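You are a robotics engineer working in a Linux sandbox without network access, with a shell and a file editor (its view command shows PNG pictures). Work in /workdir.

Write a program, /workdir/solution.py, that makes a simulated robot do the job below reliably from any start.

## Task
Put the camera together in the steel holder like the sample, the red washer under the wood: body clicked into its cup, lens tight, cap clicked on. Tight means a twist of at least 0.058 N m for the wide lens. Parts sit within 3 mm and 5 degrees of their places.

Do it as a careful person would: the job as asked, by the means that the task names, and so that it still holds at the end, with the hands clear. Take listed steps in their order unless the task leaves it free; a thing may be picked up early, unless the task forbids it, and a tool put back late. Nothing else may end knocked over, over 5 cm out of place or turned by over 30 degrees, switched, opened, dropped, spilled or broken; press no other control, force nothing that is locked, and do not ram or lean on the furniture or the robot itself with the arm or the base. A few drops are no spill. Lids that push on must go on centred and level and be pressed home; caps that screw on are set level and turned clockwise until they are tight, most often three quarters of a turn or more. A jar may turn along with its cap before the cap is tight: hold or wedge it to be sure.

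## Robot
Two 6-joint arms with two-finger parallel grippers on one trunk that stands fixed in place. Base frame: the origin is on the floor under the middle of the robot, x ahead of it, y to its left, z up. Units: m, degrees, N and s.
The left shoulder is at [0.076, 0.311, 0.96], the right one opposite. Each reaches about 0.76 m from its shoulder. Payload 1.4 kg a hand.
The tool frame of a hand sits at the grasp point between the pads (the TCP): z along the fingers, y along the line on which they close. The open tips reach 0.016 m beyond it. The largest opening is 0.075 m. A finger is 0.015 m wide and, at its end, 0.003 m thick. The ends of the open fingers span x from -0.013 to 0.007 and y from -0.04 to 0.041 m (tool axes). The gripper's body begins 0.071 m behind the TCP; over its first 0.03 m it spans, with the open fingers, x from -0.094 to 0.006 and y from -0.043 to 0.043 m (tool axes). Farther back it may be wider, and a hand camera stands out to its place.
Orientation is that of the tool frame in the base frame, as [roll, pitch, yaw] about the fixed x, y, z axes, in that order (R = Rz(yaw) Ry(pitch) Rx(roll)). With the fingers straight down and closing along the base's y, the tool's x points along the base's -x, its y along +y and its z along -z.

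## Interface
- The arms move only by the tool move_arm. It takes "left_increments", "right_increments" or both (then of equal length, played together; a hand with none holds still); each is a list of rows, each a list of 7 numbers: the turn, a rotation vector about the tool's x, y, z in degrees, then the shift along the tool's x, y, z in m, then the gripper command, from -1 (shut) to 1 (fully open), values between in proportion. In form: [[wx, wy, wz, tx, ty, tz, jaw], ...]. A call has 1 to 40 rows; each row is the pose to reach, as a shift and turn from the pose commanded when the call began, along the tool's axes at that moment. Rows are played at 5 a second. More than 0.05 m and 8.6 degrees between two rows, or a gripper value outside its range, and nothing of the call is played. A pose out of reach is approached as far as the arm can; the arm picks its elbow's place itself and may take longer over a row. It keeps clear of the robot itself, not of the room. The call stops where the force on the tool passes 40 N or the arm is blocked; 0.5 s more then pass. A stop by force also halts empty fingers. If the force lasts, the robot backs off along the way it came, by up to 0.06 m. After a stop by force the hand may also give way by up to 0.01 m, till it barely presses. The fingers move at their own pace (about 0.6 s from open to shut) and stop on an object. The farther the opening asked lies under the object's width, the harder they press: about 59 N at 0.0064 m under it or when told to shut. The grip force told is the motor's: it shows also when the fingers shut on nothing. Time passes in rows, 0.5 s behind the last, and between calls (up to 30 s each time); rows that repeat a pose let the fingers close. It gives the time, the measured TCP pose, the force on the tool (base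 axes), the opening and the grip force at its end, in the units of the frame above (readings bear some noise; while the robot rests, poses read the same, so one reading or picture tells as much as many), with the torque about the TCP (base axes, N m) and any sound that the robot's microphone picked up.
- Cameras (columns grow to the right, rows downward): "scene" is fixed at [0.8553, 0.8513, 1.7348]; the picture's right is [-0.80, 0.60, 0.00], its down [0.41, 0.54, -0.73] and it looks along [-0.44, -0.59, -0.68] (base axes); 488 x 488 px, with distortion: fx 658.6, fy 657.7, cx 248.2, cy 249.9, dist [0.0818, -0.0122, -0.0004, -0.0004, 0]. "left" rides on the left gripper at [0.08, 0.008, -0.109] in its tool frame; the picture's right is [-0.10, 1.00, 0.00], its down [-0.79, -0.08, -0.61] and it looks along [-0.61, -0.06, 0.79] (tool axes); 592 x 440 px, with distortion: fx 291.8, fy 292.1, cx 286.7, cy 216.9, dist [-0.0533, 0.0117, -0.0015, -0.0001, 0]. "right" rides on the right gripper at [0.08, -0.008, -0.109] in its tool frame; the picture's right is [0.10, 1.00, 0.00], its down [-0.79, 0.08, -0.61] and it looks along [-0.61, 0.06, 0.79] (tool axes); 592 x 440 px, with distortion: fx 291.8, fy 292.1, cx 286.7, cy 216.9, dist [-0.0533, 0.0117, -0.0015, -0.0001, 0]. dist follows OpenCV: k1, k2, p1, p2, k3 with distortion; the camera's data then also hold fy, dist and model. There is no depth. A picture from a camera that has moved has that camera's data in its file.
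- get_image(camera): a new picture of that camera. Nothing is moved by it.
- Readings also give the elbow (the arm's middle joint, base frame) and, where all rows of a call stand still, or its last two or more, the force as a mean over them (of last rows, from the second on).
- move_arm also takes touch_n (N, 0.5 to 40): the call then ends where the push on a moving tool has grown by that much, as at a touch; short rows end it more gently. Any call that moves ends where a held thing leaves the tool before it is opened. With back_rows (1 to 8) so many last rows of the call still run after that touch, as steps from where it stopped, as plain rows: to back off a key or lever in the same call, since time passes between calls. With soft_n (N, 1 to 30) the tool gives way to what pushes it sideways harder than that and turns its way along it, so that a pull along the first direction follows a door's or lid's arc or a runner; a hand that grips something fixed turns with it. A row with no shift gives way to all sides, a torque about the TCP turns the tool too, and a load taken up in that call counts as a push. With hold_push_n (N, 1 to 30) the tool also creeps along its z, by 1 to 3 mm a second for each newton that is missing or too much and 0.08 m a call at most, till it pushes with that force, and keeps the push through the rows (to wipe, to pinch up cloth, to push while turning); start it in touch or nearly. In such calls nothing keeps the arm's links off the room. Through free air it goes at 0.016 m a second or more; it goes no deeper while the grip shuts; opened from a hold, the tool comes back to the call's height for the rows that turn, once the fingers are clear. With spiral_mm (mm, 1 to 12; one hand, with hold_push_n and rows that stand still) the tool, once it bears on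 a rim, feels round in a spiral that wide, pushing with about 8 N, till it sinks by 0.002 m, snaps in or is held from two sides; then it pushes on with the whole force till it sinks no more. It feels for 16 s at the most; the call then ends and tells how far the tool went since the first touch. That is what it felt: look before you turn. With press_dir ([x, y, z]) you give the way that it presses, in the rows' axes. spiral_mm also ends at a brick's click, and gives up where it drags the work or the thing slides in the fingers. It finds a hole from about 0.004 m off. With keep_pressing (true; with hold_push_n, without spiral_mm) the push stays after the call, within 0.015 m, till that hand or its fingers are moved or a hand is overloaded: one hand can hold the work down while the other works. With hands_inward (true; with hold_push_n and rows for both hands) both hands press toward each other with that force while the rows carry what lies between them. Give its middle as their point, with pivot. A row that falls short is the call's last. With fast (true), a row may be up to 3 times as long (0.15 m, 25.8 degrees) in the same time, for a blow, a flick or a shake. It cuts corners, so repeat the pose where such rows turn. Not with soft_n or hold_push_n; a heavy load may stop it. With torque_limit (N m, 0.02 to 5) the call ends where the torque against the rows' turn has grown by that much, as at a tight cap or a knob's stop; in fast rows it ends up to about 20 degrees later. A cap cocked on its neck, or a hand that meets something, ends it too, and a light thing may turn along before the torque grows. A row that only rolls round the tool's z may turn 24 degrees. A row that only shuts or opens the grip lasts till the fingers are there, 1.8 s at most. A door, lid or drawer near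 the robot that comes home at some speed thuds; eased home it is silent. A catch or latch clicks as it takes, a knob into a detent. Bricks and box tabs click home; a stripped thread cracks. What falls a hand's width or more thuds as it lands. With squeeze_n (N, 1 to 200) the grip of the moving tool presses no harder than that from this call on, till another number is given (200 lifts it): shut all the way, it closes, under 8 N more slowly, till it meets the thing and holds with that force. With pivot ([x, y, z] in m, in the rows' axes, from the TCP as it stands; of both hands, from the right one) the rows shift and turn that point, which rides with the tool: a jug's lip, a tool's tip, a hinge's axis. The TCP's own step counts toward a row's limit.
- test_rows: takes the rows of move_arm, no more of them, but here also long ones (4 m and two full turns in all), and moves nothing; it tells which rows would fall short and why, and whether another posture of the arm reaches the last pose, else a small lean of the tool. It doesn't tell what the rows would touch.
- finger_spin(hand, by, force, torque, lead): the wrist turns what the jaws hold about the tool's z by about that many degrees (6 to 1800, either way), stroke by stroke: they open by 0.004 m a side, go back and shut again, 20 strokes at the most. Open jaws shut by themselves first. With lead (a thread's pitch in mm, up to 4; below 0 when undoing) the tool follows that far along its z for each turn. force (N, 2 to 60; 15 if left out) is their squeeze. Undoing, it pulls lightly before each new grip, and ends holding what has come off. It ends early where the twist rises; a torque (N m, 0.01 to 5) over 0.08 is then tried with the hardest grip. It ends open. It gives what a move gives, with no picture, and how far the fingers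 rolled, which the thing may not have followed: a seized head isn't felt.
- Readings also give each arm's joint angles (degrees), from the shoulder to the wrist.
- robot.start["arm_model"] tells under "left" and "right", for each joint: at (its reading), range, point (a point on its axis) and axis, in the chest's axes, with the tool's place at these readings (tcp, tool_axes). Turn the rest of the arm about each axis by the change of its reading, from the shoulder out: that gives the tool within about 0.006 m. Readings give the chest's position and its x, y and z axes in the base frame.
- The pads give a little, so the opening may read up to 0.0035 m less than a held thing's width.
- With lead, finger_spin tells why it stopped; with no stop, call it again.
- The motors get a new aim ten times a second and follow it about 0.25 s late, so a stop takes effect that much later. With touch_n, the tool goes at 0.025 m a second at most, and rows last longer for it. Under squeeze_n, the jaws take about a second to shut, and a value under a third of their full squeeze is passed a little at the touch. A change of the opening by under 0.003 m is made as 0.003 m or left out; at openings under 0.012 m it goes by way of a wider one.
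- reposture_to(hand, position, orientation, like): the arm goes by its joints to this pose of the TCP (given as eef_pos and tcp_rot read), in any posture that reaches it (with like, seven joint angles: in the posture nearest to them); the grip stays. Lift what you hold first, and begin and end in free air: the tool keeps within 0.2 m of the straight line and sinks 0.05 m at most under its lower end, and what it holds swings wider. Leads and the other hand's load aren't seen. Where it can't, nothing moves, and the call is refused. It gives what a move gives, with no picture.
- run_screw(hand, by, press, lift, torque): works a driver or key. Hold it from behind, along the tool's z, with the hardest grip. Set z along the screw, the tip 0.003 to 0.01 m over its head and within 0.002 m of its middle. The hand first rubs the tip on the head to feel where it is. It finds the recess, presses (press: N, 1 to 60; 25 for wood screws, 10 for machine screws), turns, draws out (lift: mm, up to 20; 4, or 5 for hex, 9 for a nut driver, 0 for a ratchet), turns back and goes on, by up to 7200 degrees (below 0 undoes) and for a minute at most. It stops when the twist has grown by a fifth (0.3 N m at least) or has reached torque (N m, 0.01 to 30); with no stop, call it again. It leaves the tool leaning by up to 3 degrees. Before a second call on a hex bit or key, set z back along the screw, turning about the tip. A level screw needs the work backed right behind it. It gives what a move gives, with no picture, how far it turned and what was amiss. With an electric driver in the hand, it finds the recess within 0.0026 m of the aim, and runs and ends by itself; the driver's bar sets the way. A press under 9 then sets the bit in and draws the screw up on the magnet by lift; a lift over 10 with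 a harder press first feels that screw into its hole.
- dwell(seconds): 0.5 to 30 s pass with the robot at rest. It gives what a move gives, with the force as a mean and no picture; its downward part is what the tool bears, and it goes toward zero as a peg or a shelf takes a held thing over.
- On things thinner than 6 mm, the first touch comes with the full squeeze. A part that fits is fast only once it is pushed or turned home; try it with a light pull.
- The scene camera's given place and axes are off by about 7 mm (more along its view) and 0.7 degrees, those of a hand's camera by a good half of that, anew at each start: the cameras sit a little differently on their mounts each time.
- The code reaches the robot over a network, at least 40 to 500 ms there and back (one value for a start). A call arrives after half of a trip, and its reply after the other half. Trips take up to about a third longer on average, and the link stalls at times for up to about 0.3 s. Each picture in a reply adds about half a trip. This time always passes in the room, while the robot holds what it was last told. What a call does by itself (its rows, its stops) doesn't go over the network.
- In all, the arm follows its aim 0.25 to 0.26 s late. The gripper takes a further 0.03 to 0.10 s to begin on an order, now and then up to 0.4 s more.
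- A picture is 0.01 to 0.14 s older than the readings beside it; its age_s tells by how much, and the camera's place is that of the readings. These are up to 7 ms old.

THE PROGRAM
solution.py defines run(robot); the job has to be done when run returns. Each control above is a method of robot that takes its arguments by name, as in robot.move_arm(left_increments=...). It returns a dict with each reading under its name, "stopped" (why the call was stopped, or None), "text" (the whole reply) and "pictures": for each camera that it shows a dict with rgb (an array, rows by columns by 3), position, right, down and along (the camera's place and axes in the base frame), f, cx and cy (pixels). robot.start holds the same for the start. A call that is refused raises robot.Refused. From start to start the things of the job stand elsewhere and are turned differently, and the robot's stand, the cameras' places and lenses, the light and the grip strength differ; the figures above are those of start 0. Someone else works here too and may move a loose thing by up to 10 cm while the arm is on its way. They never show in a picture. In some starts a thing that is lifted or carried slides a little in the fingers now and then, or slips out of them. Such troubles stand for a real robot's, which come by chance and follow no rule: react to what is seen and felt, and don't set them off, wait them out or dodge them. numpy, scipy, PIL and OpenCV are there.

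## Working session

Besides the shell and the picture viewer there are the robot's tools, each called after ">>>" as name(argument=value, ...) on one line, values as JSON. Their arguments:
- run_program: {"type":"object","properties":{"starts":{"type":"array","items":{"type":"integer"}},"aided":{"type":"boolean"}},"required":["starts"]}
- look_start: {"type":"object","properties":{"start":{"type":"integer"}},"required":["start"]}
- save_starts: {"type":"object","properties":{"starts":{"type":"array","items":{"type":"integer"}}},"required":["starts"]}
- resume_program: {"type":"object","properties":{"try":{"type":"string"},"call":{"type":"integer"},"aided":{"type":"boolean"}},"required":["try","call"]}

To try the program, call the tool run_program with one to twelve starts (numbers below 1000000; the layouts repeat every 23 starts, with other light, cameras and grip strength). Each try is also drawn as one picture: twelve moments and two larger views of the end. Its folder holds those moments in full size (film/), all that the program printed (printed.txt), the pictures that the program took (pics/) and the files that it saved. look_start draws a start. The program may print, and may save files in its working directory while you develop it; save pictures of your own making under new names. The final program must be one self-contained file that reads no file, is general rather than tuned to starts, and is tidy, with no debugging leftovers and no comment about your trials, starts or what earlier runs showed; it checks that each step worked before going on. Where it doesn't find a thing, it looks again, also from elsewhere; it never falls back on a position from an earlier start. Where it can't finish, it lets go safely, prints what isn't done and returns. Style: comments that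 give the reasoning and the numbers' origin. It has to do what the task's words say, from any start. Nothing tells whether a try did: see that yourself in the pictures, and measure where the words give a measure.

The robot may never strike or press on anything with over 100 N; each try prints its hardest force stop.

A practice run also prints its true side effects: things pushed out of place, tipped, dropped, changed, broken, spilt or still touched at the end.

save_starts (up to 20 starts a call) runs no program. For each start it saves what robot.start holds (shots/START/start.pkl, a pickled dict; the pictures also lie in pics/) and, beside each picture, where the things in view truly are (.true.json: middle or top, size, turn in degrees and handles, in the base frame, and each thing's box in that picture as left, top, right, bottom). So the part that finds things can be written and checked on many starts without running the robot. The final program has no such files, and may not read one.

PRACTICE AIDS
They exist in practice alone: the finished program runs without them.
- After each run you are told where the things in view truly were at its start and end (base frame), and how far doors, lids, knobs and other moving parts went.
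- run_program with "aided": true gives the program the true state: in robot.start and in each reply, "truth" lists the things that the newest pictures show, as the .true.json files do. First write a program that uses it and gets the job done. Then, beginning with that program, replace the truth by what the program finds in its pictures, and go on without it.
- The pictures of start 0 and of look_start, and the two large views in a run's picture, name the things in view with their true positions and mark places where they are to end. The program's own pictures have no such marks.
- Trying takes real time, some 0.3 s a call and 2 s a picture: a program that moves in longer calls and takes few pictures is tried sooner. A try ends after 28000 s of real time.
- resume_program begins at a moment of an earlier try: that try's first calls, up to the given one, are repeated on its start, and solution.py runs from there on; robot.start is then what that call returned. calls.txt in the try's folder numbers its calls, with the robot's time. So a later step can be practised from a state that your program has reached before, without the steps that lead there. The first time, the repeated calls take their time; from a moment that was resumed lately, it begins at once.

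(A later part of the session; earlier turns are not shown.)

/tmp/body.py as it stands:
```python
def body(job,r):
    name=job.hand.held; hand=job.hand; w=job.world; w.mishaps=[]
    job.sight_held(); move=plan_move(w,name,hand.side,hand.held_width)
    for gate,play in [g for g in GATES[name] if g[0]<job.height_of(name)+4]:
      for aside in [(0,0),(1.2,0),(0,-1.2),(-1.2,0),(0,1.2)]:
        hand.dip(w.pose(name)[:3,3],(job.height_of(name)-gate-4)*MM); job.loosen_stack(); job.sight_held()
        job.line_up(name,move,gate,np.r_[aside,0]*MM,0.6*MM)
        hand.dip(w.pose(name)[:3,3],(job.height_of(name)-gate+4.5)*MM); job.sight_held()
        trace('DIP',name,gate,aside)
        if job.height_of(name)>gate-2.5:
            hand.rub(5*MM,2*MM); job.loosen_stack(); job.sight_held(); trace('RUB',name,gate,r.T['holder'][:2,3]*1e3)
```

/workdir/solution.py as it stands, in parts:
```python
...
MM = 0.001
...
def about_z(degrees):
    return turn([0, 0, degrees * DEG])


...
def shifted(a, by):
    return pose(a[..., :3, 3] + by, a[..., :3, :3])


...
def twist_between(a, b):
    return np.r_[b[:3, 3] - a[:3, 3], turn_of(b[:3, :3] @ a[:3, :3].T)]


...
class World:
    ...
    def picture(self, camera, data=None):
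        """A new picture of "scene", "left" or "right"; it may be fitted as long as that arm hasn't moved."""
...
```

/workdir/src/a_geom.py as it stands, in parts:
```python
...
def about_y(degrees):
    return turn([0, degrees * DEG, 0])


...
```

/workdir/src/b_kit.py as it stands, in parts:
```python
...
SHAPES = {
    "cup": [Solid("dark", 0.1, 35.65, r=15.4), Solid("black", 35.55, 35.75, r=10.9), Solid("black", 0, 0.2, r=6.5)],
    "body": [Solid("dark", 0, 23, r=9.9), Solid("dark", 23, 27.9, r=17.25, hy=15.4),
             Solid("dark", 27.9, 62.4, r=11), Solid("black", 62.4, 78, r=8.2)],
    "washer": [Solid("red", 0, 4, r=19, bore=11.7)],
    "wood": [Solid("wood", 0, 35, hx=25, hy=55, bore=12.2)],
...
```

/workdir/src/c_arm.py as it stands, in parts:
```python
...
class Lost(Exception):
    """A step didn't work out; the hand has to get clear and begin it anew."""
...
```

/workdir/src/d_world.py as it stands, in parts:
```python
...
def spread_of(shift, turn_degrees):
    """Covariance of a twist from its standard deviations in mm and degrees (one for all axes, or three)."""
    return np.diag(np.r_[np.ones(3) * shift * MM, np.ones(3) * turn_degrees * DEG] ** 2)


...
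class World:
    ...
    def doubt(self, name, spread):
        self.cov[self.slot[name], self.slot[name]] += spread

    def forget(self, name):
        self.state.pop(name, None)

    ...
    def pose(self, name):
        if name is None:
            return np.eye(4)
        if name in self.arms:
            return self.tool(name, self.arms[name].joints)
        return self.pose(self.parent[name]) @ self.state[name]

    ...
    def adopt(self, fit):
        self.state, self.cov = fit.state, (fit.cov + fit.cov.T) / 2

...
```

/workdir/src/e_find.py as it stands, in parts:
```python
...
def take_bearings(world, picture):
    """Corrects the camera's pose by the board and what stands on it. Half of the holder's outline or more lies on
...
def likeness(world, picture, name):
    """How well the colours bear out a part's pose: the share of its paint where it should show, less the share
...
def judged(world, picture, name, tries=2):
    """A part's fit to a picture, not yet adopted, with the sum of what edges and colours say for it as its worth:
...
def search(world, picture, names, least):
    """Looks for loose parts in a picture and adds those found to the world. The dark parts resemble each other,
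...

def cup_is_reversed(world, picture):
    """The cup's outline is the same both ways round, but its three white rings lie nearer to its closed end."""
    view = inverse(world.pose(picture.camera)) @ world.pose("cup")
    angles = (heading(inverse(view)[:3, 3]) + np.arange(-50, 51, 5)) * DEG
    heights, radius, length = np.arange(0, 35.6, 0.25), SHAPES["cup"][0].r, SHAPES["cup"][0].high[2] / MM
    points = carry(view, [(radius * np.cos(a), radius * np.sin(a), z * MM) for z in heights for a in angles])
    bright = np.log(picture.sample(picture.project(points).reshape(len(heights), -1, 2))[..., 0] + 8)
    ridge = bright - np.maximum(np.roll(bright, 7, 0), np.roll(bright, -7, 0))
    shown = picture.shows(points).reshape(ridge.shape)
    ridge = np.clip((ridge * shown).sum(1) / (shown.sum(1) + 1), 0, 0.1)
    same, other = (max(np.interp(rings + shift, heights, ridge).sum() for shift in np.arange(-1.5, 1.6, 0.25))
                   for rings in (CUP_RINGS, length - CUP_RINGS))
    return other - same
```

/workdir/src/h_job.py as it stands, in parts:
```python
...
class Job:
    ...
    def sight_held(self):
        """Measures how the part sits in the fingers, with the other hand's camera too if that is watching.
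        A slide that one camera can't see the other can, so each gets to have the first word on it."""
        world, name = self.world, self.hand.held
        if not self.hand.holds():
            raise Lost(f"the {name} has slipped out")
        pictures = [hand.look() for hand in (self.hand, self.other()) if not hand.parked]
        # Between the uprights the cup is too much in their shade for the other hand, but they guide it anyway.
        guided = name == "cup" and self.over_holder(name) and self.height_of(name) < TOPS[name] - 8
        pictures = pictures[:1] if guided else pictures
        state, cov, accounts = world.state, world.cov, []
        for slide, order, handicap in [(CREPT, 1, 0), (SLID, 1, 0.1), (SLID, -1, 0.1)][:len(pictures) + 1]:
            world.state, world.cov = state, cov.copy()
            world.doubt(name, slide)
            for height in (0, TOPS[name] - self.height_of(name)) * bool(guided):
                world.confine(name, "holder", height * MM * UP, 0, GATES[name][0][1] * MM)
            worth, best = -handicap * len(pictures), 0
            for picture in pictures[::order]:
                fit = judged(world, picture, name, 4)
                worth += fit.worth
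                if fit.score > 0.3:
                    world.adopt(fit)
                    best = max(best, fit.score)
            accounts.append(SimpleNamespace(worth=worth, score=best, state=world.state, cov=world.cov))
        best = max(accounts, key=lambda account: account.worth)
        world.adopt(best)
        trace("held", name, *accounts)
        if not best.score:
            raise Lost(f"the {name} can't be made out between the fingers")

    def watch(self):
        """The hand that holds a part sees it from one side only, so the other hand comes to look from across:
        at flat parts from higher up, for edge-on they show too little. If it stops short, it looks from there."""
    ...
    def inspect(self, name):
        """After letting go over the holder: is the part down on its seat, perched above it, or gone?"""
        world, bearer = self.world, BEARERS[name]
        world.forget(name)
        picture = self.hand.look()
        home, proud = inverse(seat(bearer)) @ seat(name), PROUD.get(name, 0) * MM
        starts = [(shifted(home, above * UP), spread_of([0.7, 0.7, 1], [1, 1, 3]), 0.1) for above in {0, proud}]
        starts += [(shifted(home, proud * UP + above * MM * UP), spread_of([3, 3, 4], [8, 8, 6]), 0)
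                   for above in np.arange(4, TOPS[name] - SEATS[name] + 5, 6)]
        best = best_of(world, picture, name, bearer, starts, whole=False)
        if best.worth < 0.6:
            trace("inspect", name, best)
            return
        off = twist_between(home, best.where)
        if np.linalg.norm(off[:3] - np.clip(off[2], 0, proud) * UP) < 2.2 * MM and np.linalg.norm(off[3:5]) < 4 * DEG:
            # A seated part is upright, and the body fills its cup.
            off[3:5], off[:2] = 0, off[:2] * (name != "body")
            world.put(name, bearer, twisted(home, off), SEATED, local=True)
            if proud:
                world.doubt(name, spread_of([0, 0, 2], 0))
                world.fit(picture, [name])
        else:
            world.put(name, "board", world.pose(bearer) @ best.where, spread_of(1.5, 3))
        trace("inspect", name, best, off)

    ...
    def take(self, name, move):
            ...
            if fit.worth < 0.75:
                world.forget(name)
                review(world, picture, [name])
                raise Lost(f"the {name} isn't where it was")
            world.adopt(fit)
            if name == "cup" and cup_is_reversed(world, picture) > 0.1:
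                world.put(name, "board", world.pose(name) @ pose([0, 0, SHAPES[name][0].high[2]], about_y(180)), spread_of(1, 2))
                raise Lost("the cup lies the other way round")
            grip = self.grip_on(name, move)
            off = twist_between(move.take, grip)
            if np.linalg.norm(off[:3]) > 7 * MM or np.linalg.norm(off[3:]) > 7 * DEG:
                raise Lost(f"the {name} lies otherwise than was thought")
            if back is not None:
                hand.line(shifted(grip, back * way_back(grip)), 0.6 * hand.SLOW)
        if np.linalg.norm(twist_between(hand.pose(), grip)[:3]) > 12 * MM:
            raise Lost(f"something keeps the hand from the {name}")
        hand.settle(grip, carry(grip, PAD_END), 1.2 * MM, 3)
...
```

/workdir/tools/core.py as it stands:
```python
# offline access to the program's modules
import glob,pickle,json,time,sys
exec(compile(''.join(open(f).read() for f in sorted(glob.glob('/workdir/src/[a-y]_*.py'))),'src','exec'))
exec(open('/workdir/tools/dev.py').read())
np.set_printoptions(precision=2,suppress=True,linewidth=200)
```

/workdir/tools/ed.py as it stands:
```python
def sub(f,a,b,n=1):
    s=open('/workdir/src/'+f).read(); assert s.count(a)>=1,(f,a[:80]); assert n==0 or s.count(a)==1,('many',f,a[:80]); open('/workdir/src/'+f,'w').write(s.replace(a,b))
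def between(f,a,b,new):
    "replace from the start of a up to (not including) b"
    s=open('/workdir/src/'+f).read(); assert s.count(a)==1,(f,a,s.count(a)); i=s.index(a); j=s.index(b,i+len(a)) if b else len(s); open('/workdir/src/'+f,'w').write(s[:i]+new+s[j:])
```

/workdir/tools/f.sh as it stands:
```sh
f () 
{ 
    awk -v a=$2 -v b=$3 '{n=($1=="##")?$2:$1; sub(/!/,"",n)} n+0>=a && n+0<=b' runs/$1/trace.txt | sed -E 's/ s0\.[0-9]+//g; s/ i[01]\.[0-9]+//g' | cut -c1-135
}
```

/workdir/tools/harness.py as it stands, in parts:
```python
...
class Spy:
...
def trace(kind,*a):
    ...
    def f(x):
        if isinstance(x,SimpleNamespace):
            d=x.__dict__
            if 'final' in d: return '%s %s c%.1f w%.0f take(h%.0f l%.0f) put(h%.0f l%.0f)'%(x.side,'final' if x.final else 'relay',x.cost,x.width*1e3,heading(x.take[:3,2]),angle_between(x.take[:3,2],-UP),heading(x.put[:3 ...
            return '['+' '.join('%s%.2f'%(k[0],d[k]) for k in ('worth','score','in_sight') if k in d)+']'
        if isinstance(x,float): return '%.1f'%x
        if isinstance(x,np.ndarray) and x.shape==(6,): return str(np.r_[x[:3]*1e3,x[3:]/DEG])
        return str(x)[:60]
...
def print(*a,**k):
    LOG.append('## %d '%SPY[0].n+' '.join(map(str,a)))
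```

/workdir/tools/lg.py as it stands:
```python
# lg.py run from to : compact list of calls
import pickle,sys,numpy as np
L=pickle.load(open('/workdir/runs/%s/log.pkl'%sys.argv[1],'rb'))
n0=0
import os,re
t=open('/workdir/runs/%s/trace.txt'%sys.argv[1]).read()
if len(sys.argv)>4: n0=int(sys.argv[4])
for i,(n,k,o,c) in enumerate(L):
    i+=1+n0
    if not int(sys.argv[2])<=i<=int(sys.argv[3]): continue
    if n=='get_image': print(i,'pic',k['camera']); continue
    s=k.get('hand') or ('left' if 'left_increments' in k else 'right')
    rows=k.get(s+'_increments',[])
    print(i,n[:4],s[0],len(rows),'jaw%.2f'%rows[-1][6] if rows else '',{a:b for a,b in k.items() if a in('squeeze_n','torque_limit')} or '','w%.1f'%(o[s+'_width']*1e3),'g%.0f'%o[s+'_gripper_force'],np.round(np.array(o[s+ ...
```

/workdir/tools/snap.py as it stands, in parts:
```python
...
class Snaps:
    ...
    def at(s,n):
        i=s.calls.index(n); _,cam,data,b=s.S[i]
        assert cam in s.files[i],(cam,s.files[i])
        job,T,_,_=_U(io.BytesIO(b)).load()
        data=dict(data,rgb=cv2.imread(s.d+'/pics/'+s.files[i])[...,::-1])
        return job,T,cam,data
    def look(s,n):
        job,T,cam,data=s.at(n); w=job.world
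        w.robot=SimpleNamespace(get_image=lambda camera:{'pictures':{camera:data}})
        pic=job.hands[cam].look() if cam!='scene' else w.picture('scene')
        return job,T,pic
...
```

View /workdir/view/a.png

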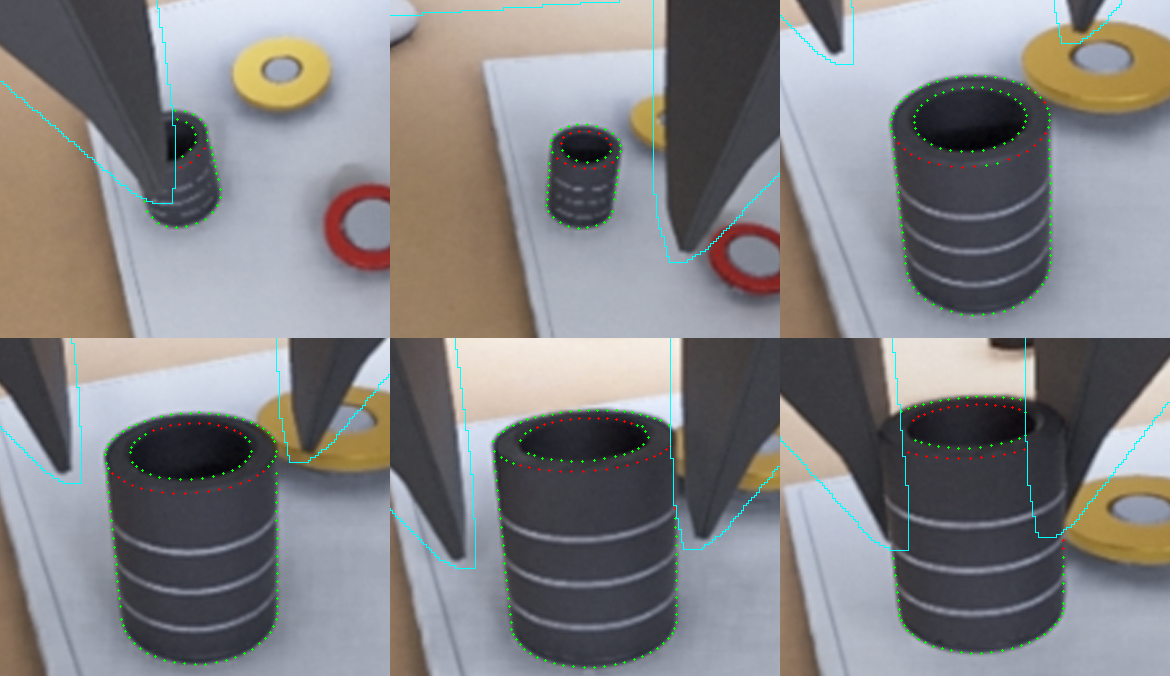

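```bash
cd /workdir && export OMP_NUM_THREADS=1; python3 - <<'E'
exec(open('/workdir/tools/ed.py').read())
between('e_find.py','def review(','def cup_is_reversed','''def refresh(world, picture, name):
    """Corrects a loose part by a picture and gives the match's worth. The part may have been moved, and from afar
    a standing cup can pass for a lying one, so a middling fit has to hold its own against a fresh search."""
    world.doubt(name, spread_of([1.2, 1.2, 0.2], [0.6, 0.6, 1.5]))
    fit, state, cov = judged(world, picture, name), dict(world.state), world.cov.copy()
    if fit.worth < 1.35:
        least = max(fit.worth + 0.2, 1.15)
        world.forget(name)
        search(world, picture, [name], least)
        if name in world.state:
            return least
        world.state, world.cov = state, cov
    if fit.worth > 0.75:
        world.adopt(fit)
    return fit.worth


def review(world, picture, names, least=1.15):
    """Corrects the loose parts that are in plain view, and looks anew for those that aren't where they were."""
    for name in [name for name in names if name in world.state]:
        if likeness(world, picture, name)[1] > 0.7 and refresh(world, picture, name) < 0.7:
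            world.forget(name)
    search(world, picture, [name for name in names if name not in world.state], least)


''')
between('h_job.py','''            world.doubt(name, spread_of([1, 1, 0.2], [0.7, 0.7, 1.5]))''','''            if name == "cup" and cup_is''','''            worth = refresh(world, picture, name)
            trace("take", name, worth)
            if worth < 0.75:
                world.forget(name)
                raise Lost(f"the {name} isn't where it was")
''')
E
sed -i "s/if isinstance(x,float): return '%.1f'%x/if isinstance(x,float): return '%.1f'%x if abs(x)>2 else '%.2f'%x/" tools/harness.py
. tools/f.sh; f 034_start6 13 62; f 034_start4 240 320 | cut -c1-120
```

```text
13 plan cup right relay c10.6 w31 take(h7 l48) put(h75 l45)
15 take cup [w1.29] T: -229.8 -67.8 7.3 t91 y99 E: -230.3 -68.0 7.5 t87 y96
17 take cup [w1.29] T: -229.8 -67.8 7.3 t91 y99 E: -230.9 -66.6 7.1 t89 y98
19 take cup [w1.21] T: -229.8 -67.8 7.3 t91 y99 E: -231.1 -66.5 7.0 t89 y98
22 held cup [w1.44] [w1.34] T: -229.7 -69.1 33.3 t91 y100 E: -230.3 -67.2 32.8 t90 y-71
24 held cup [w1.33] [w1.22] T: -154.0 -0.3 41.7 t89 y164 E: -153.3 1.7 42.5 t91 y-110
26 held cup [w1.14] [w0.97] T: -154.4 1.5 21.3 t91 y166 E: -153.7 3.3 21.5 t90 y48
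30 plan cup left final c1.7 w31 take(h-91 l31) put(h0 l60)
34 take cup [w1.33] T: -155.4 1.5 15.3 t91 y166 E: -154.4 3.1 15.4 t90 y72
## 34 cup: the cup lies the other way round
37 plan cup left final c2.3 w31 take(h47 l29) put(h0 l65)
40 take cup [w1.37] T: -155.4 1.5 15.3 t91 y166 E: -145.9 36.7 15.8 t90 y-107
42 take cup [w1.31] T: -155.4 1.5 15.3 t91 y166 E: -145.6 36.7 15.8 t90 y135
44 take cup [w0.94] T: -155.4 1.5 15.3 t91 y166 E: -145.6 36.5 15.8 t90 y77
47 held cup [w1.50] [w1.40] T: -155.4 1.5 40.3 t91 y166 E: -145.8 36.9 39.1 t90 y-16
49 watch -3.0 71.1
53 held cup [w3.17] [w2.98] [w2.97] T: 0.0 -2.0 65.0 t0 y-151 E: 0.4 -2.0 65.2 t1 y-0
56 held cup [w3.22] [w3.02] [w3.03] T: 1.2 -1.3 56.0 t1 y-151 E: 0.3 -0.4 56.8 t0 y-0
59 held cup [w3.13] [w2.94] [w2.94] T: -0.7 -0.5 49.0 t2 y-151 E: -1.0 0.3 50.0 t1 y-0
59 gate cup 53 50.0 T: -0.7 -0.5 49.0 t2 y-151 E: -1.0 0.3 50.0 t1 y-0
62 held cup [w1.60] [w1.50] T: 0.2 -0.3 28.0 t1 y-151 E: -0.0 -0.4 28.6 t0 y-0
243 inspect wood [w1.26] [-0.8  0.1 -0.2  0.   0.   3.4] T: 0.0 0.0 57.5 t0 y180 E: -0.3 -0.5 57.2 t0 y4
243 plan plate left relay c11.6 w46 take(h-16 l50) put(h-0 l50)
246 take plate [w1.63] T: -20.0 210.0 7.0 t0 y-90 E: -20.9 211.2 7.3 t0 y0
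248 take plate [w1.54] T: -20.0 210.0 7.0 t0 y-90 E: -21.4 210.8 7.3 t0 y0
250 take plate [w1.23] T: -20.0 210.0 7.0 t0 y-90 E: -21.5 211.1 7.2 t0 y0
253 held plate [w1.18] [w1.08] T: -23.0 211.0 24.0 t1 y-90 E: -24.5 212.3 24.2 t1 y-15
255 held plate [w1.22] [w1.12] T: -90.0 137.0 27.0 t1 y-76 E: -90.5 137.2 27.6 t0 y-0
257 held plate [w1.29] [w1.19] T: -90.0 142.0 5.0 t0 y-75 E: -91.3 142.3 5.1 t0 y1
261 plan plate right final c3.3 w46 take(h22 l50) put(h22 l50)
266 take plate [w1.56] T: -88.0 140.0 0.0 t0 y-75 E: -89.7 140.6 0.3 t0 y0
268 take plate [w1.24] T: -88.0 140.0 0.0 t0 y-75 E: -89.7 140.8 0.3 t0 y0
270 take plate [w1.22] T: -88.0 140.0 0.0 t0 y-75 E: -89.3 140.8 0.3 t0 y0
274 held plate [w1.11] [w0.99] T: -91.0 138.0 19.0 t1 y-75 E: -91.3 139.4 18.6 t0 y23
275 watch 25.7 -63.2
279 held plate [w2.70] [w2.50] [w2.50] T: -2.0 -2.0 108.0 t1 y-76 E: -2.8 -2.1 109.1 t1 y22
284 held plate [w2.75] [w2.59] [w2.60] T: 0.2 0.0 105.0 t5 y-76 E: -1.0 0.3 105.5 t4 y22
292 held plate [w2.79] [w2.62] [w2.67] T: 0.1 -1.0 105.0 t2 y-75 E: -0.6 -0.4 105.8 t2 y23
297 held plate [w2.72] [w2.54] [w2.65] T: 1.1 0.0 108.0 t2 y-76 E: 0.5 0.3 108.3 t2 y23
305 held plate [w2.71] [w2.53] [w2.63] T: 0.0 0.0 109.0 t1 y-76 E: -0.3 -0.3 109.5 t1 y23
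309 held plate [w2.79] [w2.61] [w2.69] T: 0.0 0.0 106.0 t1 y-76 E: -0.4 -0.4 106.2 t1 y23
312 held plate [w2.79] [w2.61] [w2.73] T: -1.0 0.0 98.0 t1 y-80 E: -1.8 -0.8 97.9 t1 y22
## 312 plate: the plate has slid in the fingers
318 inspect plate [w1.61] [ 0.1  0.3 -0.8  0.   0.  -0. ] T: 0.0 0.0 92.0 t0 y-80 E: -0.6 -0.0 92.0 t0 y-2
318 plan lens right final c2.5 w30 take(h82 l49) put(h15 l50)
320 take lens [w1.45] T: -173.0 64.0 -0.3 t0 y-16 E: -173.4 63.4 0.4 t1 y0
```

```bash
cd /workdir && export OMP_NUM_THREADS=1; cat > /tmp/q.py <<'E'
exec(open('/workdir/tools/snap.py').read())
for run in sys.argv[1:]:
  S=Snaps(run); out=[]
  end=min([int(l.split()[0]) for l in open(S.d+'/trace.txt') if ' plan body' in l]+[200])
  for n in S.calls:
    if n>end: break
    job,T,cam,data=S.at(n)
    if cam=='scene' or 'cup' not in job.world.state or 'cup' not in T: continue
    job,T,pic=S.look(n); w=job.world
    w.doubt('cup',spread_of(1,1)); f=judged(w,pic,'cup')
    if f.worth<.8: continue
    w.adopt(f)
    right=w.pose('cup')[:3,2]@T['cup'][:3,2]
    d=np.linalg.norm(w.pose('cup')[:3,3]-w.pose(pic.camera)[:3,3])
    same=cup_is_reversed(w,pic)
    st=dict(w.state); w.state['cup']=st['cup']@pose([0,0,SHAPES['cup'][0].high[2]],about_y(180)); g=judged(w,pic,'cup'); w.state=st
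    out.append('%d%s%s d%.0f %+.0f:%+.2f/%+.2f'%(n,cam[0],'H' if job.hand.held else '',d*100,right,same,g.score-f.score))
  print(run,'; '.join(out))
E
python3 /tmp/q.py 032_start0 032_start22 031_start6 034_start6 034_start4 034_start12
```

```text
032_start0 10r d50 -1:+0.00/-0.07; 16l d19 -1:-0.30/-0.05; 18l d17 -1:-0.30/-0.06; 20l d16 -1:-0.30/-0.09; 23lH d16 -1:-0.30/-0.11; 26lH d16 -1:-0.30/-0.17; 28lH d16 -1:-0.30/-0.17; 32l d20 -1:-0.30/-0.08; 35l d19 -1:-0.29/-0.01; 37l d16 -1:-0.30/+0.01; 39l d15 -1:-0.30/-0.01; 43lH d15 -1:-0.30/-0.00; 48lH d15 +1:-0.30/+0.00; 49rH d29 +1:-0.29/-0.01; 52lH d15 +1:-0.30/-0.01; 53rH d30 +1:-0.30/+0.00; 55lH d15 +1:-0.30/-0.00; 56rH d30 +1:-0.28/+0.01; 58lH d15 +1:-0.29/+0.01; 59rH d30 +1:-0.30/+0.00; 61lH d15 +1:-0.30/+0.01; 62rH d30 +1:-0.29/+0.02; 64lH d15 +1:-0.30/+0.00; 65rH d29 +1:-0.30/+0.03; 68lH d15 +1:-0.30/-0.00; 69rH d30 +1:-0.30/+0.04; 71lH d15 +1:-0.30/+0.00; 72rH d30 +1:-0.30/+0.02; 74lH d15 +1:-0.30/+0.01; 75rH d30 +1:-0.28/+0.02; 79lH d15 +1:-0.06/+0.00; 80rH d31 +1:-0.28/+0.01; 82lH d15 +1:-0.09/+0.01; 83rH d31 +1:-0.30/-0.00; 88lH d15 +1:-0.07/+0.01; 89rH d31 +1:-0.30/+0.01; 96lH d15 +1:-0.11/-0.01; 97rH d31 +1:-0.28/+0.09; 104lH d15 +1:-0.08/+0.01; 105rH d31 +1:-0.30/+0.09; 107lH d15 +1:-0.14/+0.00; 108rH d31 +1:-0.30/-0.11
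032_start22 11r d50 +1:-0.02/-0.01; 13r d64 +1:-0.01/+0.00; 16l d16 +1:-0.30/-0.11; 18l d14 +1:-0.30/-0.11; 20l d13 +1:-0.30/-0.11; 23lH d13 +1:-0.30/-0.21; 26lH d13 +1:-0.30/-0.21; 28lH d13 +1:-0.30/-0.21; 32l d16 +1:-0.30/-0.17; 34l d18 +1:-0.30/-0.01; 36l d16 +1:-0.30/+0.00; 38l d14 +1:-0.30/+0.00; 41lH d14 +1:-0.30/-0.00; 46lH d14 +1:-0.29/+0.00; 47rH d30 +1:-0.20/+0.01; 51lH d14 +1:-0.30/+0.01; 52rH d30 +1:-0.20/-0.01; 54lH d14 +1:-0.30/+0.01; 55rH d30 +1:-0.20/-0.01; 57lH d14 +1:-0.30/+0.01; 58rH d30 +1:-0.20/+0.01; 66lH d14 +1:-0.21/-0.01; 67rH d31 +1:-0.01/+0.22; 74lH d14 +1:-0.24/-0.01; 75rH d31 +1:-0.20/+0.10; 82lH d14 +1:-0.23/-0.02; 83rH d31 +1:-0.20/+0.05; 90lH d14 +1:-0.24/+0.01; 91rH d31 +1:-0.20/+0.12; 98lH d14 +1:-0.23/+0.00; 99rH d31 +1:-0.20/+0.02; 101lH d14 +1:-0.25/-0.00; 102rH d31 +1:-0.16/-0.03
031_start6 11r d23 -1:-0.30/-0.03; 13r d31 -1:-0.30/-0.03; 17l d19 -1:-0.01/-0.05; 19l d18 -1:+0.00/-0.01; 21l d17 -1:+0.00/-0.05; 24lH d17 -1:+0.00/-0.01; 29lH d17 +1:+0.00/+0.02; 31lH d17 +1:+0.00/-0.03; 35l d21 +1:+0.00/+0.00; 38l d17 +1:-0.30/-0.10; 40l d15 +1:-0.30/-0.00; 42l d15 +1:-0.30/-0.01; 45lH d15 +1:-0.30/+0.00; 49lH d15 +1:-0.30/-0.00; 50rH d29 +1:-0.30/+0.02; 53lH d15 +1:-0.30/+0.00; 54rH d30 +1:-0.30/+0.00; 56lH d15 +1:-0.30/-0.00; 57rH d30 +1:-0.30/-0.00; 61lH d15 +1:-0.11/+0.00; 62rH d31 +1:-0.21/-0.10; 69lH d15 +1:-0.16/-0.03; 70rH d31 +1:-0.19/-0.10; 77lH d15 +1:-0.18/-0.01; 78rH d31 +1:-0.28/-0.06; 85lH d15 +1:-0.17/-0.03; 86rH d31 +1:-0.30/-0.05; 93lH d15 +1:-0.16/+0.00; 94rH d31 +1:-0.27/+0.05; 96lH d15 +1:-0.18/-0.01; 97rH d31 +1:-0.28/-0.02; 99lH d15 +1:-0.18/-0.01; 100rH d31 +1:-0.27/-0.12
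034_start6 11r d22 +1:+0.30/-0.03; 13r d30 +1:+0.30/+0.02; 15r d14 +1:+0.05/+0.09; 17r d12 +1:+0.00/+0.02; 19r d12 +1:+0.00/+0.04; 22rH d12 +1:+0.00/+0.00; 24rH d12 +1:+0.00/-0.00; 26rH d12 +1:+0.00/-0.00; 30r d14 +1:+0.05/+0.01; 34l d18 +1:+0.30/+0.01; 40l d18 -1:-0.30/-0.00; 42l d16 -1:-0.30/-0.01; 44l d14 -1:-0.30/-0.00; 47lH d14 -1:-0.30/+0.00; 52lH d14 +1:-0.30/+0.00; 53rH d29 +1:-0.30/+0.00; 55lH d14 +1:-0.30/+0.00; 56rH d30 +1:-0.30/-0.01; 58lH d14 +1:-0.30/-0.00; 59rH d30 +1:-0.30/-0.00; 61lH d14 +1:-0.17/-0.00; 62rH d31 +1:-0.30/+0.05; 69lH d14 +1:-0.11/+0.01; 70rH d31 +1:-0.26/+0.03; 77lH d14 +1:-0.18/+0.00; 78rH d31 +1:-0.30/+0.08; 85lH d14 +1:-0.18/+0.00; 86rH d31 +1:-0.24/+0.12; 91lH d14 +1:-0.09/+0.01; 92rH d31 +1:-0.26/+0.14; 94lH d14 +1:-0.14/-0.00; 95rH d31 +1:-0.15/+0.07; 98lH d14 +1:-0.12/-0.00; 99rH d31 +1:-0.09/-0.15
034_start4 11r d47 +1:-0.24/-0.06; 15r d17 +1:-0.30/-0.04; 17r d16 +1:-0.30/+0.01; 19r d15 +1:-0.30/+0.00; 22rH d15 +1:-0.30/-0.01; 26rH d15 +1:-0.30/+0.00; 27lH d29 +1:-0.30/+0.02; 29rH d15 +1:-0.30/+0.01; 30lH d30 +1:-0.30/+0.01; 32rH d15 +1:-0.30/-0.00; 33lH d30 +1:-0.30/+0.01; 39rH d15 +1:-0.24/-0.01; 40lH d31 +1:-0.30/-0.02; 45rH d15 +1:-0.17/-0.01; 46lH d31 +1:-0.30/+0.04; 53rH d15 +1:-0.21/-0.02; 54lH d31 +1:-0.30/-0.03; 57rH d15 +1:-0.23/+0.01; 58lH d31 +1:-0.30/+0.00; 65rH d15 +1:-0.25/-0.01; 66lH d31 +1:-0.30/+0.02; 68rH d15 +1:-0.21/-0.00; 69lH d31 +1:-0.30/-0.15; 72rH d15 +1:-0.15/-0.00; 73lH d31 +1:-0.30/-0.44
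034_start12 10r d31 +1:-0.18/-0.13; 12r d41 +1:-0.25/-0.07; 14r d16 +1:-0.30/-0.07; 16r d14 +1:-0.29/-0.00; 18r d14 +1:-0.30/+0.01; 21rH d14 +1:-0.30/+0.01; 25rH d14 +1:-0.30/+0.01; 26lH d26 +1:-0.30/+0.02; 28rH d14 +1:-0.30/-0.00; 29lH d26 +1:-0.29/-0.06; 31rH d14 +1:-0.30/+0.01; 32lH d27 +1:-0.29/+0.01; 35rH d14 +1:-0.16/+0.00; 36lH d27 +1:-0.30/-0.09; 43rH d14 +1:-0.24/+0.03; 44lH d27 +1:-0.29/+0.06; 51rH d14 +1:-0.23/-0.01; 52lH d27 +1:-0.30/+0.02; 59rH d14 +1:-0.19/-0.01; 60lH d27 +1:-0.30/-0.00; 65rH d14 +1:-0.14/+0.02; 66lH d27 +1:-0.28/+0.00; 68rH d14 +1:-0.18/+0.01; 69lH d28 +1:-0.29/-0.03
```

```bash
cd /workdir && export OMP_NUM_THREADS=1; python3 - <<'E'
exec(open('/workdir/tools/ed.py').read())
sub('e_find.py','''def cup_is_reversed(world, picture):
    """The cup's outline is the same both ways round, but its three white rings lie nearer to its closed end."""
''','''def orient_cup(world, picture):
    """The cup's outline is the same both ways round, but its three white rings lie nearer to its closed end.
    Each ring that shows adds up to 0.1 in favour of one way."""
''')
sub('e_find.py','''    return other - same''','''    if other > same + 0.1:
        world.state["cup"] = world.state["cup"] @ pose([0, 0, length * MM], about_y(180))''')
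sub('e_find.py','''        world.fit(picture, [name])
        missing.remove(name)''','''        if world.fit(picture, [name]) and name == "cup":
            orient_cup(world, picture)
        missing.remove(name)''')
sub('e_find.py','''    if fit.worth > 0.75:
        world.adopt(fit)
    return''','''    if fit.worth > 0.75:
        world.adopt(fit)
        if name == "cup":
            orient_cup(world, picture)
    return''')
between('h_job.py','''            if name == "cup" and cup_is''','''            grip = self.grip_on''','')
sub('h_job.py','''            raise Lost(f"the {name} can't be made out between the fingers")
''','''            raise Lost(f"the {name} can't be made out between the fingers")
        if name == "cup":
            orient_cup(world, pictures[0])
''')
E
cat > tools/build.sh <<'E'
#!/bin/bash
# build.sh            -> the final program;  build.sh body.py [checkpoint.pkl] -> development program
cd /workdir
if [ -z "$1" ]; then cat src/[a-z]_*.py | grep -vE '^\s*trace\(' | sed 's/, outline=outline))/))/' > solution.py; else cat src/[a-y]_*.py tools/dev.py tools/harness.py "$1" > solution.py; fi
if [ -n "$2" ]; then python3 -c "import sys,zlib,base64; print('\nCHECKPOINT=%r'%base64.b64encode(zlib.compress(open(sys.argv[1],'rb').read())).decode())" "$2" >> solution.py; fi
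python3 -m py_compile solution.py && wc -l solution.py
E
tools/build.sh; grep -n "trace" solution.py | grep -v traced; python3 -m pyflakes solution.py 2>&1 | head
cat > /tmp/q.py <<'E'
exec(open('/workdir/tools/snap.py').read())
rng=np.random.default_rng(0)
for run in sys.argv[1:]:
  S=Snaps(run)
  for n in S.calls[8:60:9]:
    job,T,cam,data=S.at(n)
    if cam=='scene': continue
    w=job.world; st=w.state['holder']
    a=rng.uniform(0,6.28); d=rng.uniform(.015,.1)
    w.state['holder']=shifted(st,[d*np.cos(a),d*np.sin(a),0])@pose([0,0,0],about_z(rng.uniform(-20,20)))
    p=w.picture(cam,data); t=time.time()
    take_bearings(w,p)
    print(run,n,cam,job.hand.held,'%.0f'%(d*1e3),np.round(twist_between(st,w.state['holder'])*[1e3,1e3,1e3,57,57,57],1),'%.1fs'%(time.time()-t))
E
python3 /tmp/q.py 034_start1 034_start4
```

```text
2077 solution.py
python3.13: No module named pyflakes
034_start1 23 right cup 38 [-24.8 -28.7  -0.    0.   -0.  -18.3] 0.1s
034_start1 46 right cup 84 [ 0.6 -0.   0.   0.   0.   0.1] 9.7s
034_start1 67 left cup 77 [ 0.5 -0.2 -0.   0.  -0.   0.1] 9.2s
034_start1 92 right cup 84 [ 0.4  0.2 -0.  -0.   0.  -0.1] 10.3s
034_start1 119 left None 18 [ 11.1 -14.   -0.    0.    0.    9.1] 0.1s
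034_start1 142 right body 88 [-0.2 -0.5 -0.   0.   0.   0.1] 9.2s
034_start4 22 right cup 51 [-15.6  48.5   0.    0.    0.  -18.8] 0.1s
034_start4 45 right cup 72 [ 0.5 -0.2 -0.  -0.  -0.  -0. ] 9.5s
034_start4 69 left cup 48 [ 1.  -0.8 -0.  -0.   0.  -0. ] 7.7s
034_start4 96 left body 73 [-1.3  0.4  0.  -0.  -0.  -0.4] 8.1s
034_start4 121 left body 48 [ 0.5 -1.  -0.   0.  -0.  -0.2] 9.6s
034_start4 136 right body 60 [-0.  -0.3 -0.   0.  -0.  -0.8] 11.0s
```

>>> run_program(starts=[49,54,57,59])

```text
start 49: the program ran to its end; ended at 1306 s after 482 calls; force stops 0; side effects: none; picture: runs/035_start49/film.png
truly, at the start (base frame, m): grooved cup middle [0.383, -0.033, 0.776], turned 8.0 degrees; red washer middle [0.44, 0.215, 0.767], turned -90.0 degrees; door piece middle [0.433, -0.14, 0.775], turned -90.0 degrees; brass plate middle [0.535, 0.22, 0.767], turned -90.0 degrees; camera body middle [0.526, 0.296, 0.772], turned -119.0 degrees; wide lens middle [0.379, 0.154, 0.766], turned 98.0 degrees; lens cap middle [0.466, 0.03, 0.764], turned -160.0 degrees; white kit board middle [0.495, 0.01, 0.766], turned -90.0 degrees; camera sample middle [0.543, -0.18, 0.788], turned -90.0 degrees; camera holder middle [0.555, 0.01, 0.795], turned -90.0 degrees
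truly, at the end (base frame, m): grooved cup middle [0.555, 0.009, 0.788], turned 110.0 degrees; door piece middle [0.555, 0.009, 0.833], turned -89.0 degrees; brass plate middle [0.555, 0.01, 0.852], turned -42.0 degrees; wide lens middle [0.555, 0.009, 0.862], turned 21.0 degrees; lens cap middle [0.555, 0.009, 0.868], turned 171.0 degrees; left mouse button middle [0.637, 0.419, 0.763], turned to -0.0 degrees (shut 0.0, open 2.0); camera sample middle [0.543, -0.18, 0.788], turned -90.0 degrees
truly, parts that move: left mouse button turns from 0 (shut) to 2 (open) degrees: -0 at the start, -0 to -0 on the way, -0 at the end; right mouse button turns from 0 (shut) to 2 (open) degrees: -0 at the start, -0 to -0 on the way, -0 at the end; camera antenna turns from 0 (shut) to 90 (open) degrees: 1.3 at the start, 1.3 to 1.3 on the way, 1.3 at the end; left arrow key slides from 0 (shut) to 2 (open) mm: -0 at the start, -0 to -0 on the way, -0 at the end; right control key slides from 0 (shut) to 2 (open) mm: -0 at the start, -0 to -0 on the way, -0 at the end; right alt key slides from 0 (shut) to 2 (open) mm: -0 at the start, -0 to -0 on the way, -0 at the end; scroll wheel turns from 0 (shut) to 360 (open) degrees: -0 at the start, -0 to -0 on the way, -0 at the end; focus ring turns from 0 (shut) to 120 (open) degrees: 60 at the start, 60 to 60 on the way, 60 at the end
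body: the body has slid in the fingers
cap: the cap has slid in the fingers

start 54: the program ran to its end; ended at 1230 s after 452 calls; force stops 0; side effects: none; picture: runs/035_start54/film.png
truly, at the start (base frame, m): grooved cup middle [0.455, 0.204, 0.776], turned 47.0 degrees; red washer middle [0.39, 0.115, 0.767], turned -90.0 degrees; door piece middle [0.383, -0.24, 0.775], turned -90.0 degrees; brass plate middle [0.485, 0.12, 0.767], turned -90.0 degrees; camera body middle [0.387, 0.179, 0.772], turned -160.0 degrees; wide lens middle [0.322, -0.141, 0.766], turned 43.0 degrees; lens cap middle [0.322, -0.314, 0.764], turned -165.0 degrees; camera sample middle [0.493, -0.28, 0.788], turned -90.0 degrees; white kit board middle [0.445, -0.09, 0.766], turned -90.0 degrees; camera holder middle [0.505, -0.09, 0.795], turned -90.0 degrees; left mouse button middle [0.587, 0.319, 0.763], turned to -0.0 degrees (shut 0.0, open 2.0); left control key middle [0.604, 0.508, 0.759], slid to -0.0 (shut 0.0, open 0.002); function key middle [0.612, 0.491, 0.759], slid to -0.0 (shut 0.0, open 0.002); right mouse button middle [0.607, 0.332, 0.763], turned to -0.0 degrees (shut 0.0, open 2.0); menu key middle [0.62, 0.474, 0.759], slid to -0.0 (shut 0.0, open 0.002); left alt key middle [0.629, 0.454, 0.759], slid to -0.0 (shut 0.0, open 0.002)
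truly, at the end (base frame, m): grooved cup middle [0.505, -0.091, 0.788], turned -10.0 degrees; door piece middle [0.504, -0.091, 0.833], turned -92.0 degrees; brass plate middle [0.505, -0.091, 0.852], turned -56.0 degrees; wide lens middle [0.505, -0.091, 0.862], turned -111.0 degrees; lens cap middle [0.505, -0.091, 0.868], turned -158.0 degrees; camera sample middle [0.493, -0.28, 0.788], turned -90.0 degrees; computer mouse middle [0.612, 0.3, 0.762], turned 120.0 degrees
truly, parts that move: left mouse button turns from 0 (shut) to 2 (open) degrees: -0 at the start, -0 to -0 on the way, -0 at the end; left control key slides from 0 (shut) to 2 (open) mm: -0 at the start, -0 to -0 on the way, -0 at the end; function key slides from 0 (shut) to 2 (open) mm: -0 at the start, -0 to -0 on the way, -0 at the end; right mouse button turns from 0 (shut) to 2 (open) degrees: -0 at the start, -0 to -0 on the way, -0 at the end; menu key slides from 0 (shut) to 2 (open) mm: -0 at the start, -0 to -0 on the way, -0 at the end; left alt key slides from 0 (shut) to 2 (open) mm: -0 at the start, -0 to -0 on the way, -0 at the end; left shift key slides from 0 (shut) to 2 (open) mm: -0 at the start, -0 to -0 on the way, -0 at the end; letter z key slides from 0 (shut) to 2 (open) mm: -0 at the start, -0 to -0 on the way, -0 at the end
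lens: the lens has slid in the fingers
lens: the lens has slid in the fingers

start 57: the program ran to its end; ended at 1172 s after 451 calls; force stops 0; side effects: none; picture: runs/035_start57/film.png
truly, at the start (base frame, m): grooved cup middle [0.464, 0.348, 0.776], turned 12.0 degrees; red washer middle [0.39, 0.265, 0.767], turned -90.0 degrees; door piece middle [0.372, -0.15, 0.775], turned -104.0 degrees; brass plate middle [0.485, 0.27, 0.767], turned -90.0 degrees; camera body middle [0.532, 0.188, 0.772], turned 25.0 degrees; wide lens middle [0.387, -0.019, 0.766], turned -105.0 degrees; lens cap middle [0.331, 0.115, 0.764], turned -151.0 degrees; white kit board middle [0.445, 0.06, 0.766], turned -90.0 degrees; camera sample middle [0.493, -0.13, 0.788], turned -90.0 degrees; camera holder middle [0.505, 0.06, 0.795], turned -90.0 degrees; left mouse button middle [0.587, 0.469, 0.763], turned to -0.0 degrees (shut 0.0, open 2.0); right mouse button middle [0.607, 0.482, 0.763], turned to -0.0 degrees (shut 0.0, open 2.0)
truly, at the end (base frame, m): door piece middle [0.505, 0.06, 0.833], turned -92.0 degrees; brass plate middle [0.506, 0.06, 0.852], turned -70.0 degrees; wide lens middle [0.505, 0.06, 0.862], turned -175.0 degrees; lens cap middle [0.505, 0.06, 0.868], turned 140.0 degrees; memory card middle [0.614, -0.511, 0.752], turned -75.0 degrees; parts tray middle [0.615, -0.51, 0.755], turned -90.0 degrees; camera sample middle [0.493, -0.13, 0.788], turned -90.0 degrees
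truly, parts that move: left mouse button turns from 0 (shut) to 2 (open) degrees: -0 at the start, -0 to -0 on the way, -0 at the end; right mouse button turns from 0 (shut) to 2 (open) degrees: -0 at the start, -0 to -0 on the way, -0 at the end; camera antenna turns from 0 (shut) to 90 (open) degrees: 1.3 at the start, 1.3 to 1.3 on the way, 1.3 at the end; down arrow key slides from 0 (shut) to 2 (open) mm: -0 at the start, -0 to -0 on the way, -0 at the end; focus ring turns from 0 (shut) to 120 (open) degrees: 60 at the start, 60 to 60 on the way, 60 at the end; power bank button slides from 0 (shut) to 2 (open) mm: -0 at the start, -0 to -0 on the way, -0 at the end; space key slides from 0 (shut) to 2 (open) mm: -0 at the start, -0 to -0 on the way, -0 at the end; left alt key slides from 0 (shut) to 2 (open) mm: -0 at the start, -0 to -0 on the way, -0 at the end

start 59: the program ran to its end; ended at 1301 s after 451 calls; force stops 0; side effects: none; picture: runs/035_start59/film.png
truly, at the start (base frame, m): grooved cup middle [0.437, -0.079, 0.776], turned 178.0 degrees; red washer middle [0.39, 0.215, 0.767], turned -90.0 degrees; door piece middle [0.347, -0.164, 0.775], turned 74.0 degrees; brass plate middle [0.485, 0.22, 0.767], turned -90.0 degrees; camera body middle [0.351, 0.031, 0.772], turned 97.0 degrees; wide lens middle [0.485, 0.302, 0.766], turned 81.0 degrees; lens cap middle [0.431, -0.017, 0.764], turned -95.0 degrees; camera sample middle [0.493, -0.18, 0.788], turned -90.0 degrees; white kit board middle [0.445, 0.01, 0.766], turned -90.0 degrees; camera holder middle [0.505, 0.01, 0.795], turned -90.0 degrees; left mouse button middle [0.587, 0.419, 0.763], turned to -0.0 degrees (shut 0.0, open 2.0); right mouse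 button middle [0.607, 0.432, 0.763], turned to -0.0 degrees (shut 0.0, open 2.0); computer mouse middle [0.612, 0.4, 0.762], turned 120.0 degrees; power bank middle [0.671, -0.356, 0.761], turned -20.0 degrees; left alt key middle [0.629, 0.554, 0.759], slid to -0.0 (shut 0.0, open 0.002)
truly, at the end (base frame, m): door piece middle [0.505, 0.01, 0.833], turned 89.0 degrees; brass plate middle [0.506, 0.01, 0.852], turned -41.0 degrees; wide lens middle [0.505, 0.011, 0.862], turned -92.0 degrees; lens cap middle [0.505, 0.01, 0.87], turned -8.0 degrees; camera sample middle [0.493, -0.18, 0.788], turned -90.0 degrees; memory card middle [0.614, -0.561, 0.752], turned -75.0 degrees; parts tray middle [0.615, -0.56, 0.755], turned -90.0 degrees
truly, parts that move: left mouse button turns from 0 (shut) to 2 (open) degrees: -0 at the start, -0 to -0 on the way, -0 at the end; right mouse button turns from 0 (shut) to 2 (open) degrees: -0 at the start, -0 to -0 on the way, -0 at the end; left alt key slides from 0 (shut) to 2 (open) mm: -0 at the start, -0 to -0 on the way, -0 at the end; camera antenna turns from 0 (shut) to 90 (open) degrees: 1.3 at the start, 1.3 to 1.3 on the way, 1.3 at the end; down arrow key slides from 0 (shut) to 2 (open) mm: -0 at the start, -0 to -0 on the way, -0 at the end; scroll wheel turns from 0 (shut) to 360 (open) degrees: -0 at the start, -0 to -0 on the way, -0 at the end; focus ring turns from 0 (shut) to 120 (open) degrees: 60 at the start, 60 to 60 on the way, 60 at the end; power bank button slides from 0 (shut) to 2 (open) mm: -0 at the start, -0 to -0 on the way, -0 at the end
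```

```bash
cd /workdir && export OMP_NUM_THREADS=1; mkdir -p keep; cp solution.py keep/sol_035.py; for s in 1 21 4 19 10 12 2; do echo == $s; awk '/plan cap/{p=1} p' runs/034_start$s/trace.txt | grep -E "gate cap|inspect|press|snap" | cut -c1-120; done; python3 tools/lg.py 034_start1 478 496
```

```text
== 1
476 gate cap 113 109.1 T: 0.9 0.0 109.0 t1 y66 E: -0.5 0.9 109.1 t1 y-69
480 inspect cap [w1.75] [-0.1 -0.1  0.7  0.   0.  -0. ] T: 0.0 1.0 106.0 t0 y66 E: -0.6 0.7 106.2 t0 y0
   !490 heard: snap
493 inspect cap [w1.73] [ 0.1  0.3  0.7  0.   0.  -0. ] T: 1.0 1.0 106.0 t0 y67 E: -0.4 1.1 106.4 t0 y0
== 21
477 gate cap 113 109.2 T: -0.9 -0.1 109.0 t1 y-136 E: -0.9 -0.5 109.2 t1 y0
482 inspect cap [w1.75] [ 0.1 -0.1  0.8  0.   0.   0. ] T: 0.0 0.0 106.0 t0 y-136 E: -0.0 -0.2 106.2 t0 y-0
   !489 heard: snap
489 press 10
492 inspect cap [w1.71] [ 0.2  0.1  0.8  0.   0.  -0. ] T: 0.0 0.0 106.0 t0 y-136 E: -0.1 0.1 106.3 t0 y-0
== 4
484 gate cap 113 109.5 T: -0.1 0.1 109.0 t1 y39 E: -1.3 -0.4 109.5 t1 y31
489 inspect cap [w1.69] [-0.  -0.   0.9  0.   0.  -0. ] T: 0.0 0.0 106.0 t0 y39 E: -0.5 -0.2 106.5 t0 y-3
   !496 heard: snap
499 inspect cap [w1.73] [0.1 0.2 0.6 0.  0.  0. ] T: 0.0 0.0 106.0 t0 y39 E: -0.6 0.0 106.4 t0 y-3
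== 19
475 gate cap 113 109.6 T: 0.2 0.2 109.0 t3 y-50 E: -0.7 0.8 109.6 t3 y15
480 inspect cap [w1.74] [0.1 0.4 0.9 0.  0.  0. ] T: 1.0 0.0 106.0 t0 y-50 E: -0.1 0.5 106.2 t0 y-1
   !487 heard: snap
490 inspect cap [w1.74] [0.2 0.  0.6 0.  0.  0. ] T: 1.0 0.0 106.0 t0 y-50 E: -0.1 0.1 106.2 t0 y-1
== 10
472 gate cap 113 110.2 T: -0.9 -1.0 110.0 t1 y-78 E: -1.4 -0.5 110.2 t1 y-76
477 inspect cap [w1.78] [ 0.2 -0.   0.7  0.   0.   0. ] T: 0.0 0.0 106.0 t0 y-78 E: 0.0 -0.6 106.4 t0 y-0
487 press 10
   !488 heard: snap
488 press 14
491 inspect cap [w1.73] [-0.1  0.  -0.4  0.   0.  -0. ] T: 0.0 0.0 104.0 t0 y-78 E: -0.2 -0.4 105.0 t0 y-0
== 12
434 gate cap 113 110.3 T: -1.3 -1.0 110.0 t3 y90 E: -1.5 -0.8 110.3 t2 y45
440 inspect cap [w1.74] [ 0.2 -0.1  0.7  0.   0.  -0. ] T: 0.0 0.0 106.0 t0 y90 E: -0.2 -0.6 106.4 t0 y-0
447 press 10
   !448 heard: snap
448 press 14
451 inspect cap [w1.75] [-0.1  0.  -0.3  0.   0.   0. ] T: 0.0 0.0 104.0 t0 y90 E: -0.7 -0.4 105.5 t0 y-0
== 2
505 gate cap 113 108.1 T: 0.1 0.1 107.0 t1 y-61 E: -0.6 0.3 108.1 t1 y-14
510 inspect cap [w1.73] [ 0.1  0.1  0.6  0.   0.  -0. ] T: 0.0 0.0 106.0 t0 y-61 E: -0.4 -0.2 106.2 t0 y-1
519 press 10
   !520 heard: snap
520 press 14
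523 inspect cap [w1.70] [-0.2  0.  -0.4  0.   0.   0. ] T: 0.0 0.0 104.0 t0 y-61 E: -0.7 -0.1 105.4 t0 y-1
478 move l 2 jaw0.12  w42.0 g0 [601.8 -35.4 891.8] [24.2, 55.0, 0.0, 61.5, 11.1, 52.8, -27.2] 
479 move l 14 jaw0.12  w42.0 g0 [598.3 -24.  927.9] [23.2, 50.9, 0.0, 60.4, 16.8, 52.4, -27.6] 
480 pic left
481 move l 23 jaw0.12  w42.0 g0 [535.7 285.2 948.1] [-3.8, 29.5, 0.0, 77.6, 45.0, 70.1, -14.7] 
482 move l 23 jaw0.12  w42.0 g0 [267.8 443.1 986.7] [-34.8, 4.5, 0.0, 98.2, 76.5, 89.7, 0.2] 
483 move r 21 jaw1.00  w75.2 g0 [ 512.1 -312.7  942.7] [-2.3, 26.2, 0.0, 81.7, 46.5, 88.1, 0.5] 
484 move r 21 jaw1.00  w75.2 g0 [600.4 -40.5 923.5] [24.8, 44.0, 0.0, 66.8, 22.2, 87.0, 0.7] 
485 move r 2 jaw-1.00 {'squeeze_n': 20} w0.0 g0 [600.8 -40.9 923.3] [24.7, 44.0, 0.0, 66.7, 22.2, 87.0, 0.6] 
486 pic right
487 move r 13 jaw-1.00  w0.0 g0 [598.6 -40.9 902.1] [24.8, 44.6, 0.0, 70.5, 18.1, 87.0, 0.4] 
488 pic right
489 move r 9 jaw-1.00  w0.0 g0 [600.1 -40.  903.2] [24.8, 44.6, 0.0, 70.5, 17.6, 87.0, 1.0] 
490 move r 10 jaw-1.00  w0.0 g0 [600.8 -38.4 900.3] [24.9, 44.8, 0.0, 71.0, 16.5, 87.1, 0.7] 
491 move r 14 jaw-1.00  w0.0 g0 [593.5 -42.3 934.2] [24.9, 41.4, 0.0, 69.0, 22.0, 87.0, 0.7] 
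492 move r 2 jaw1.00  w75.2 g0 [593.2 -42.6 934. ] [24.9, 41.4, 0.0, 69.1, 22.1, 87.0, 0.7] 
493 pic right
494 move r 21 jaw1.00  w75.2 g0 [ 509.4 -312.6  946.8] [-2.1, 25.0, 0.0, 82.7, 46.2, 88.6, 0.1] 
495 move r 21 jaw1.00  w75.2 g0 [ 266.  -443.4  987.1] [-34.8, 4.9, 0.0, 97.9, 77.1, 90.1, 0.2] 
496 pic scene
```

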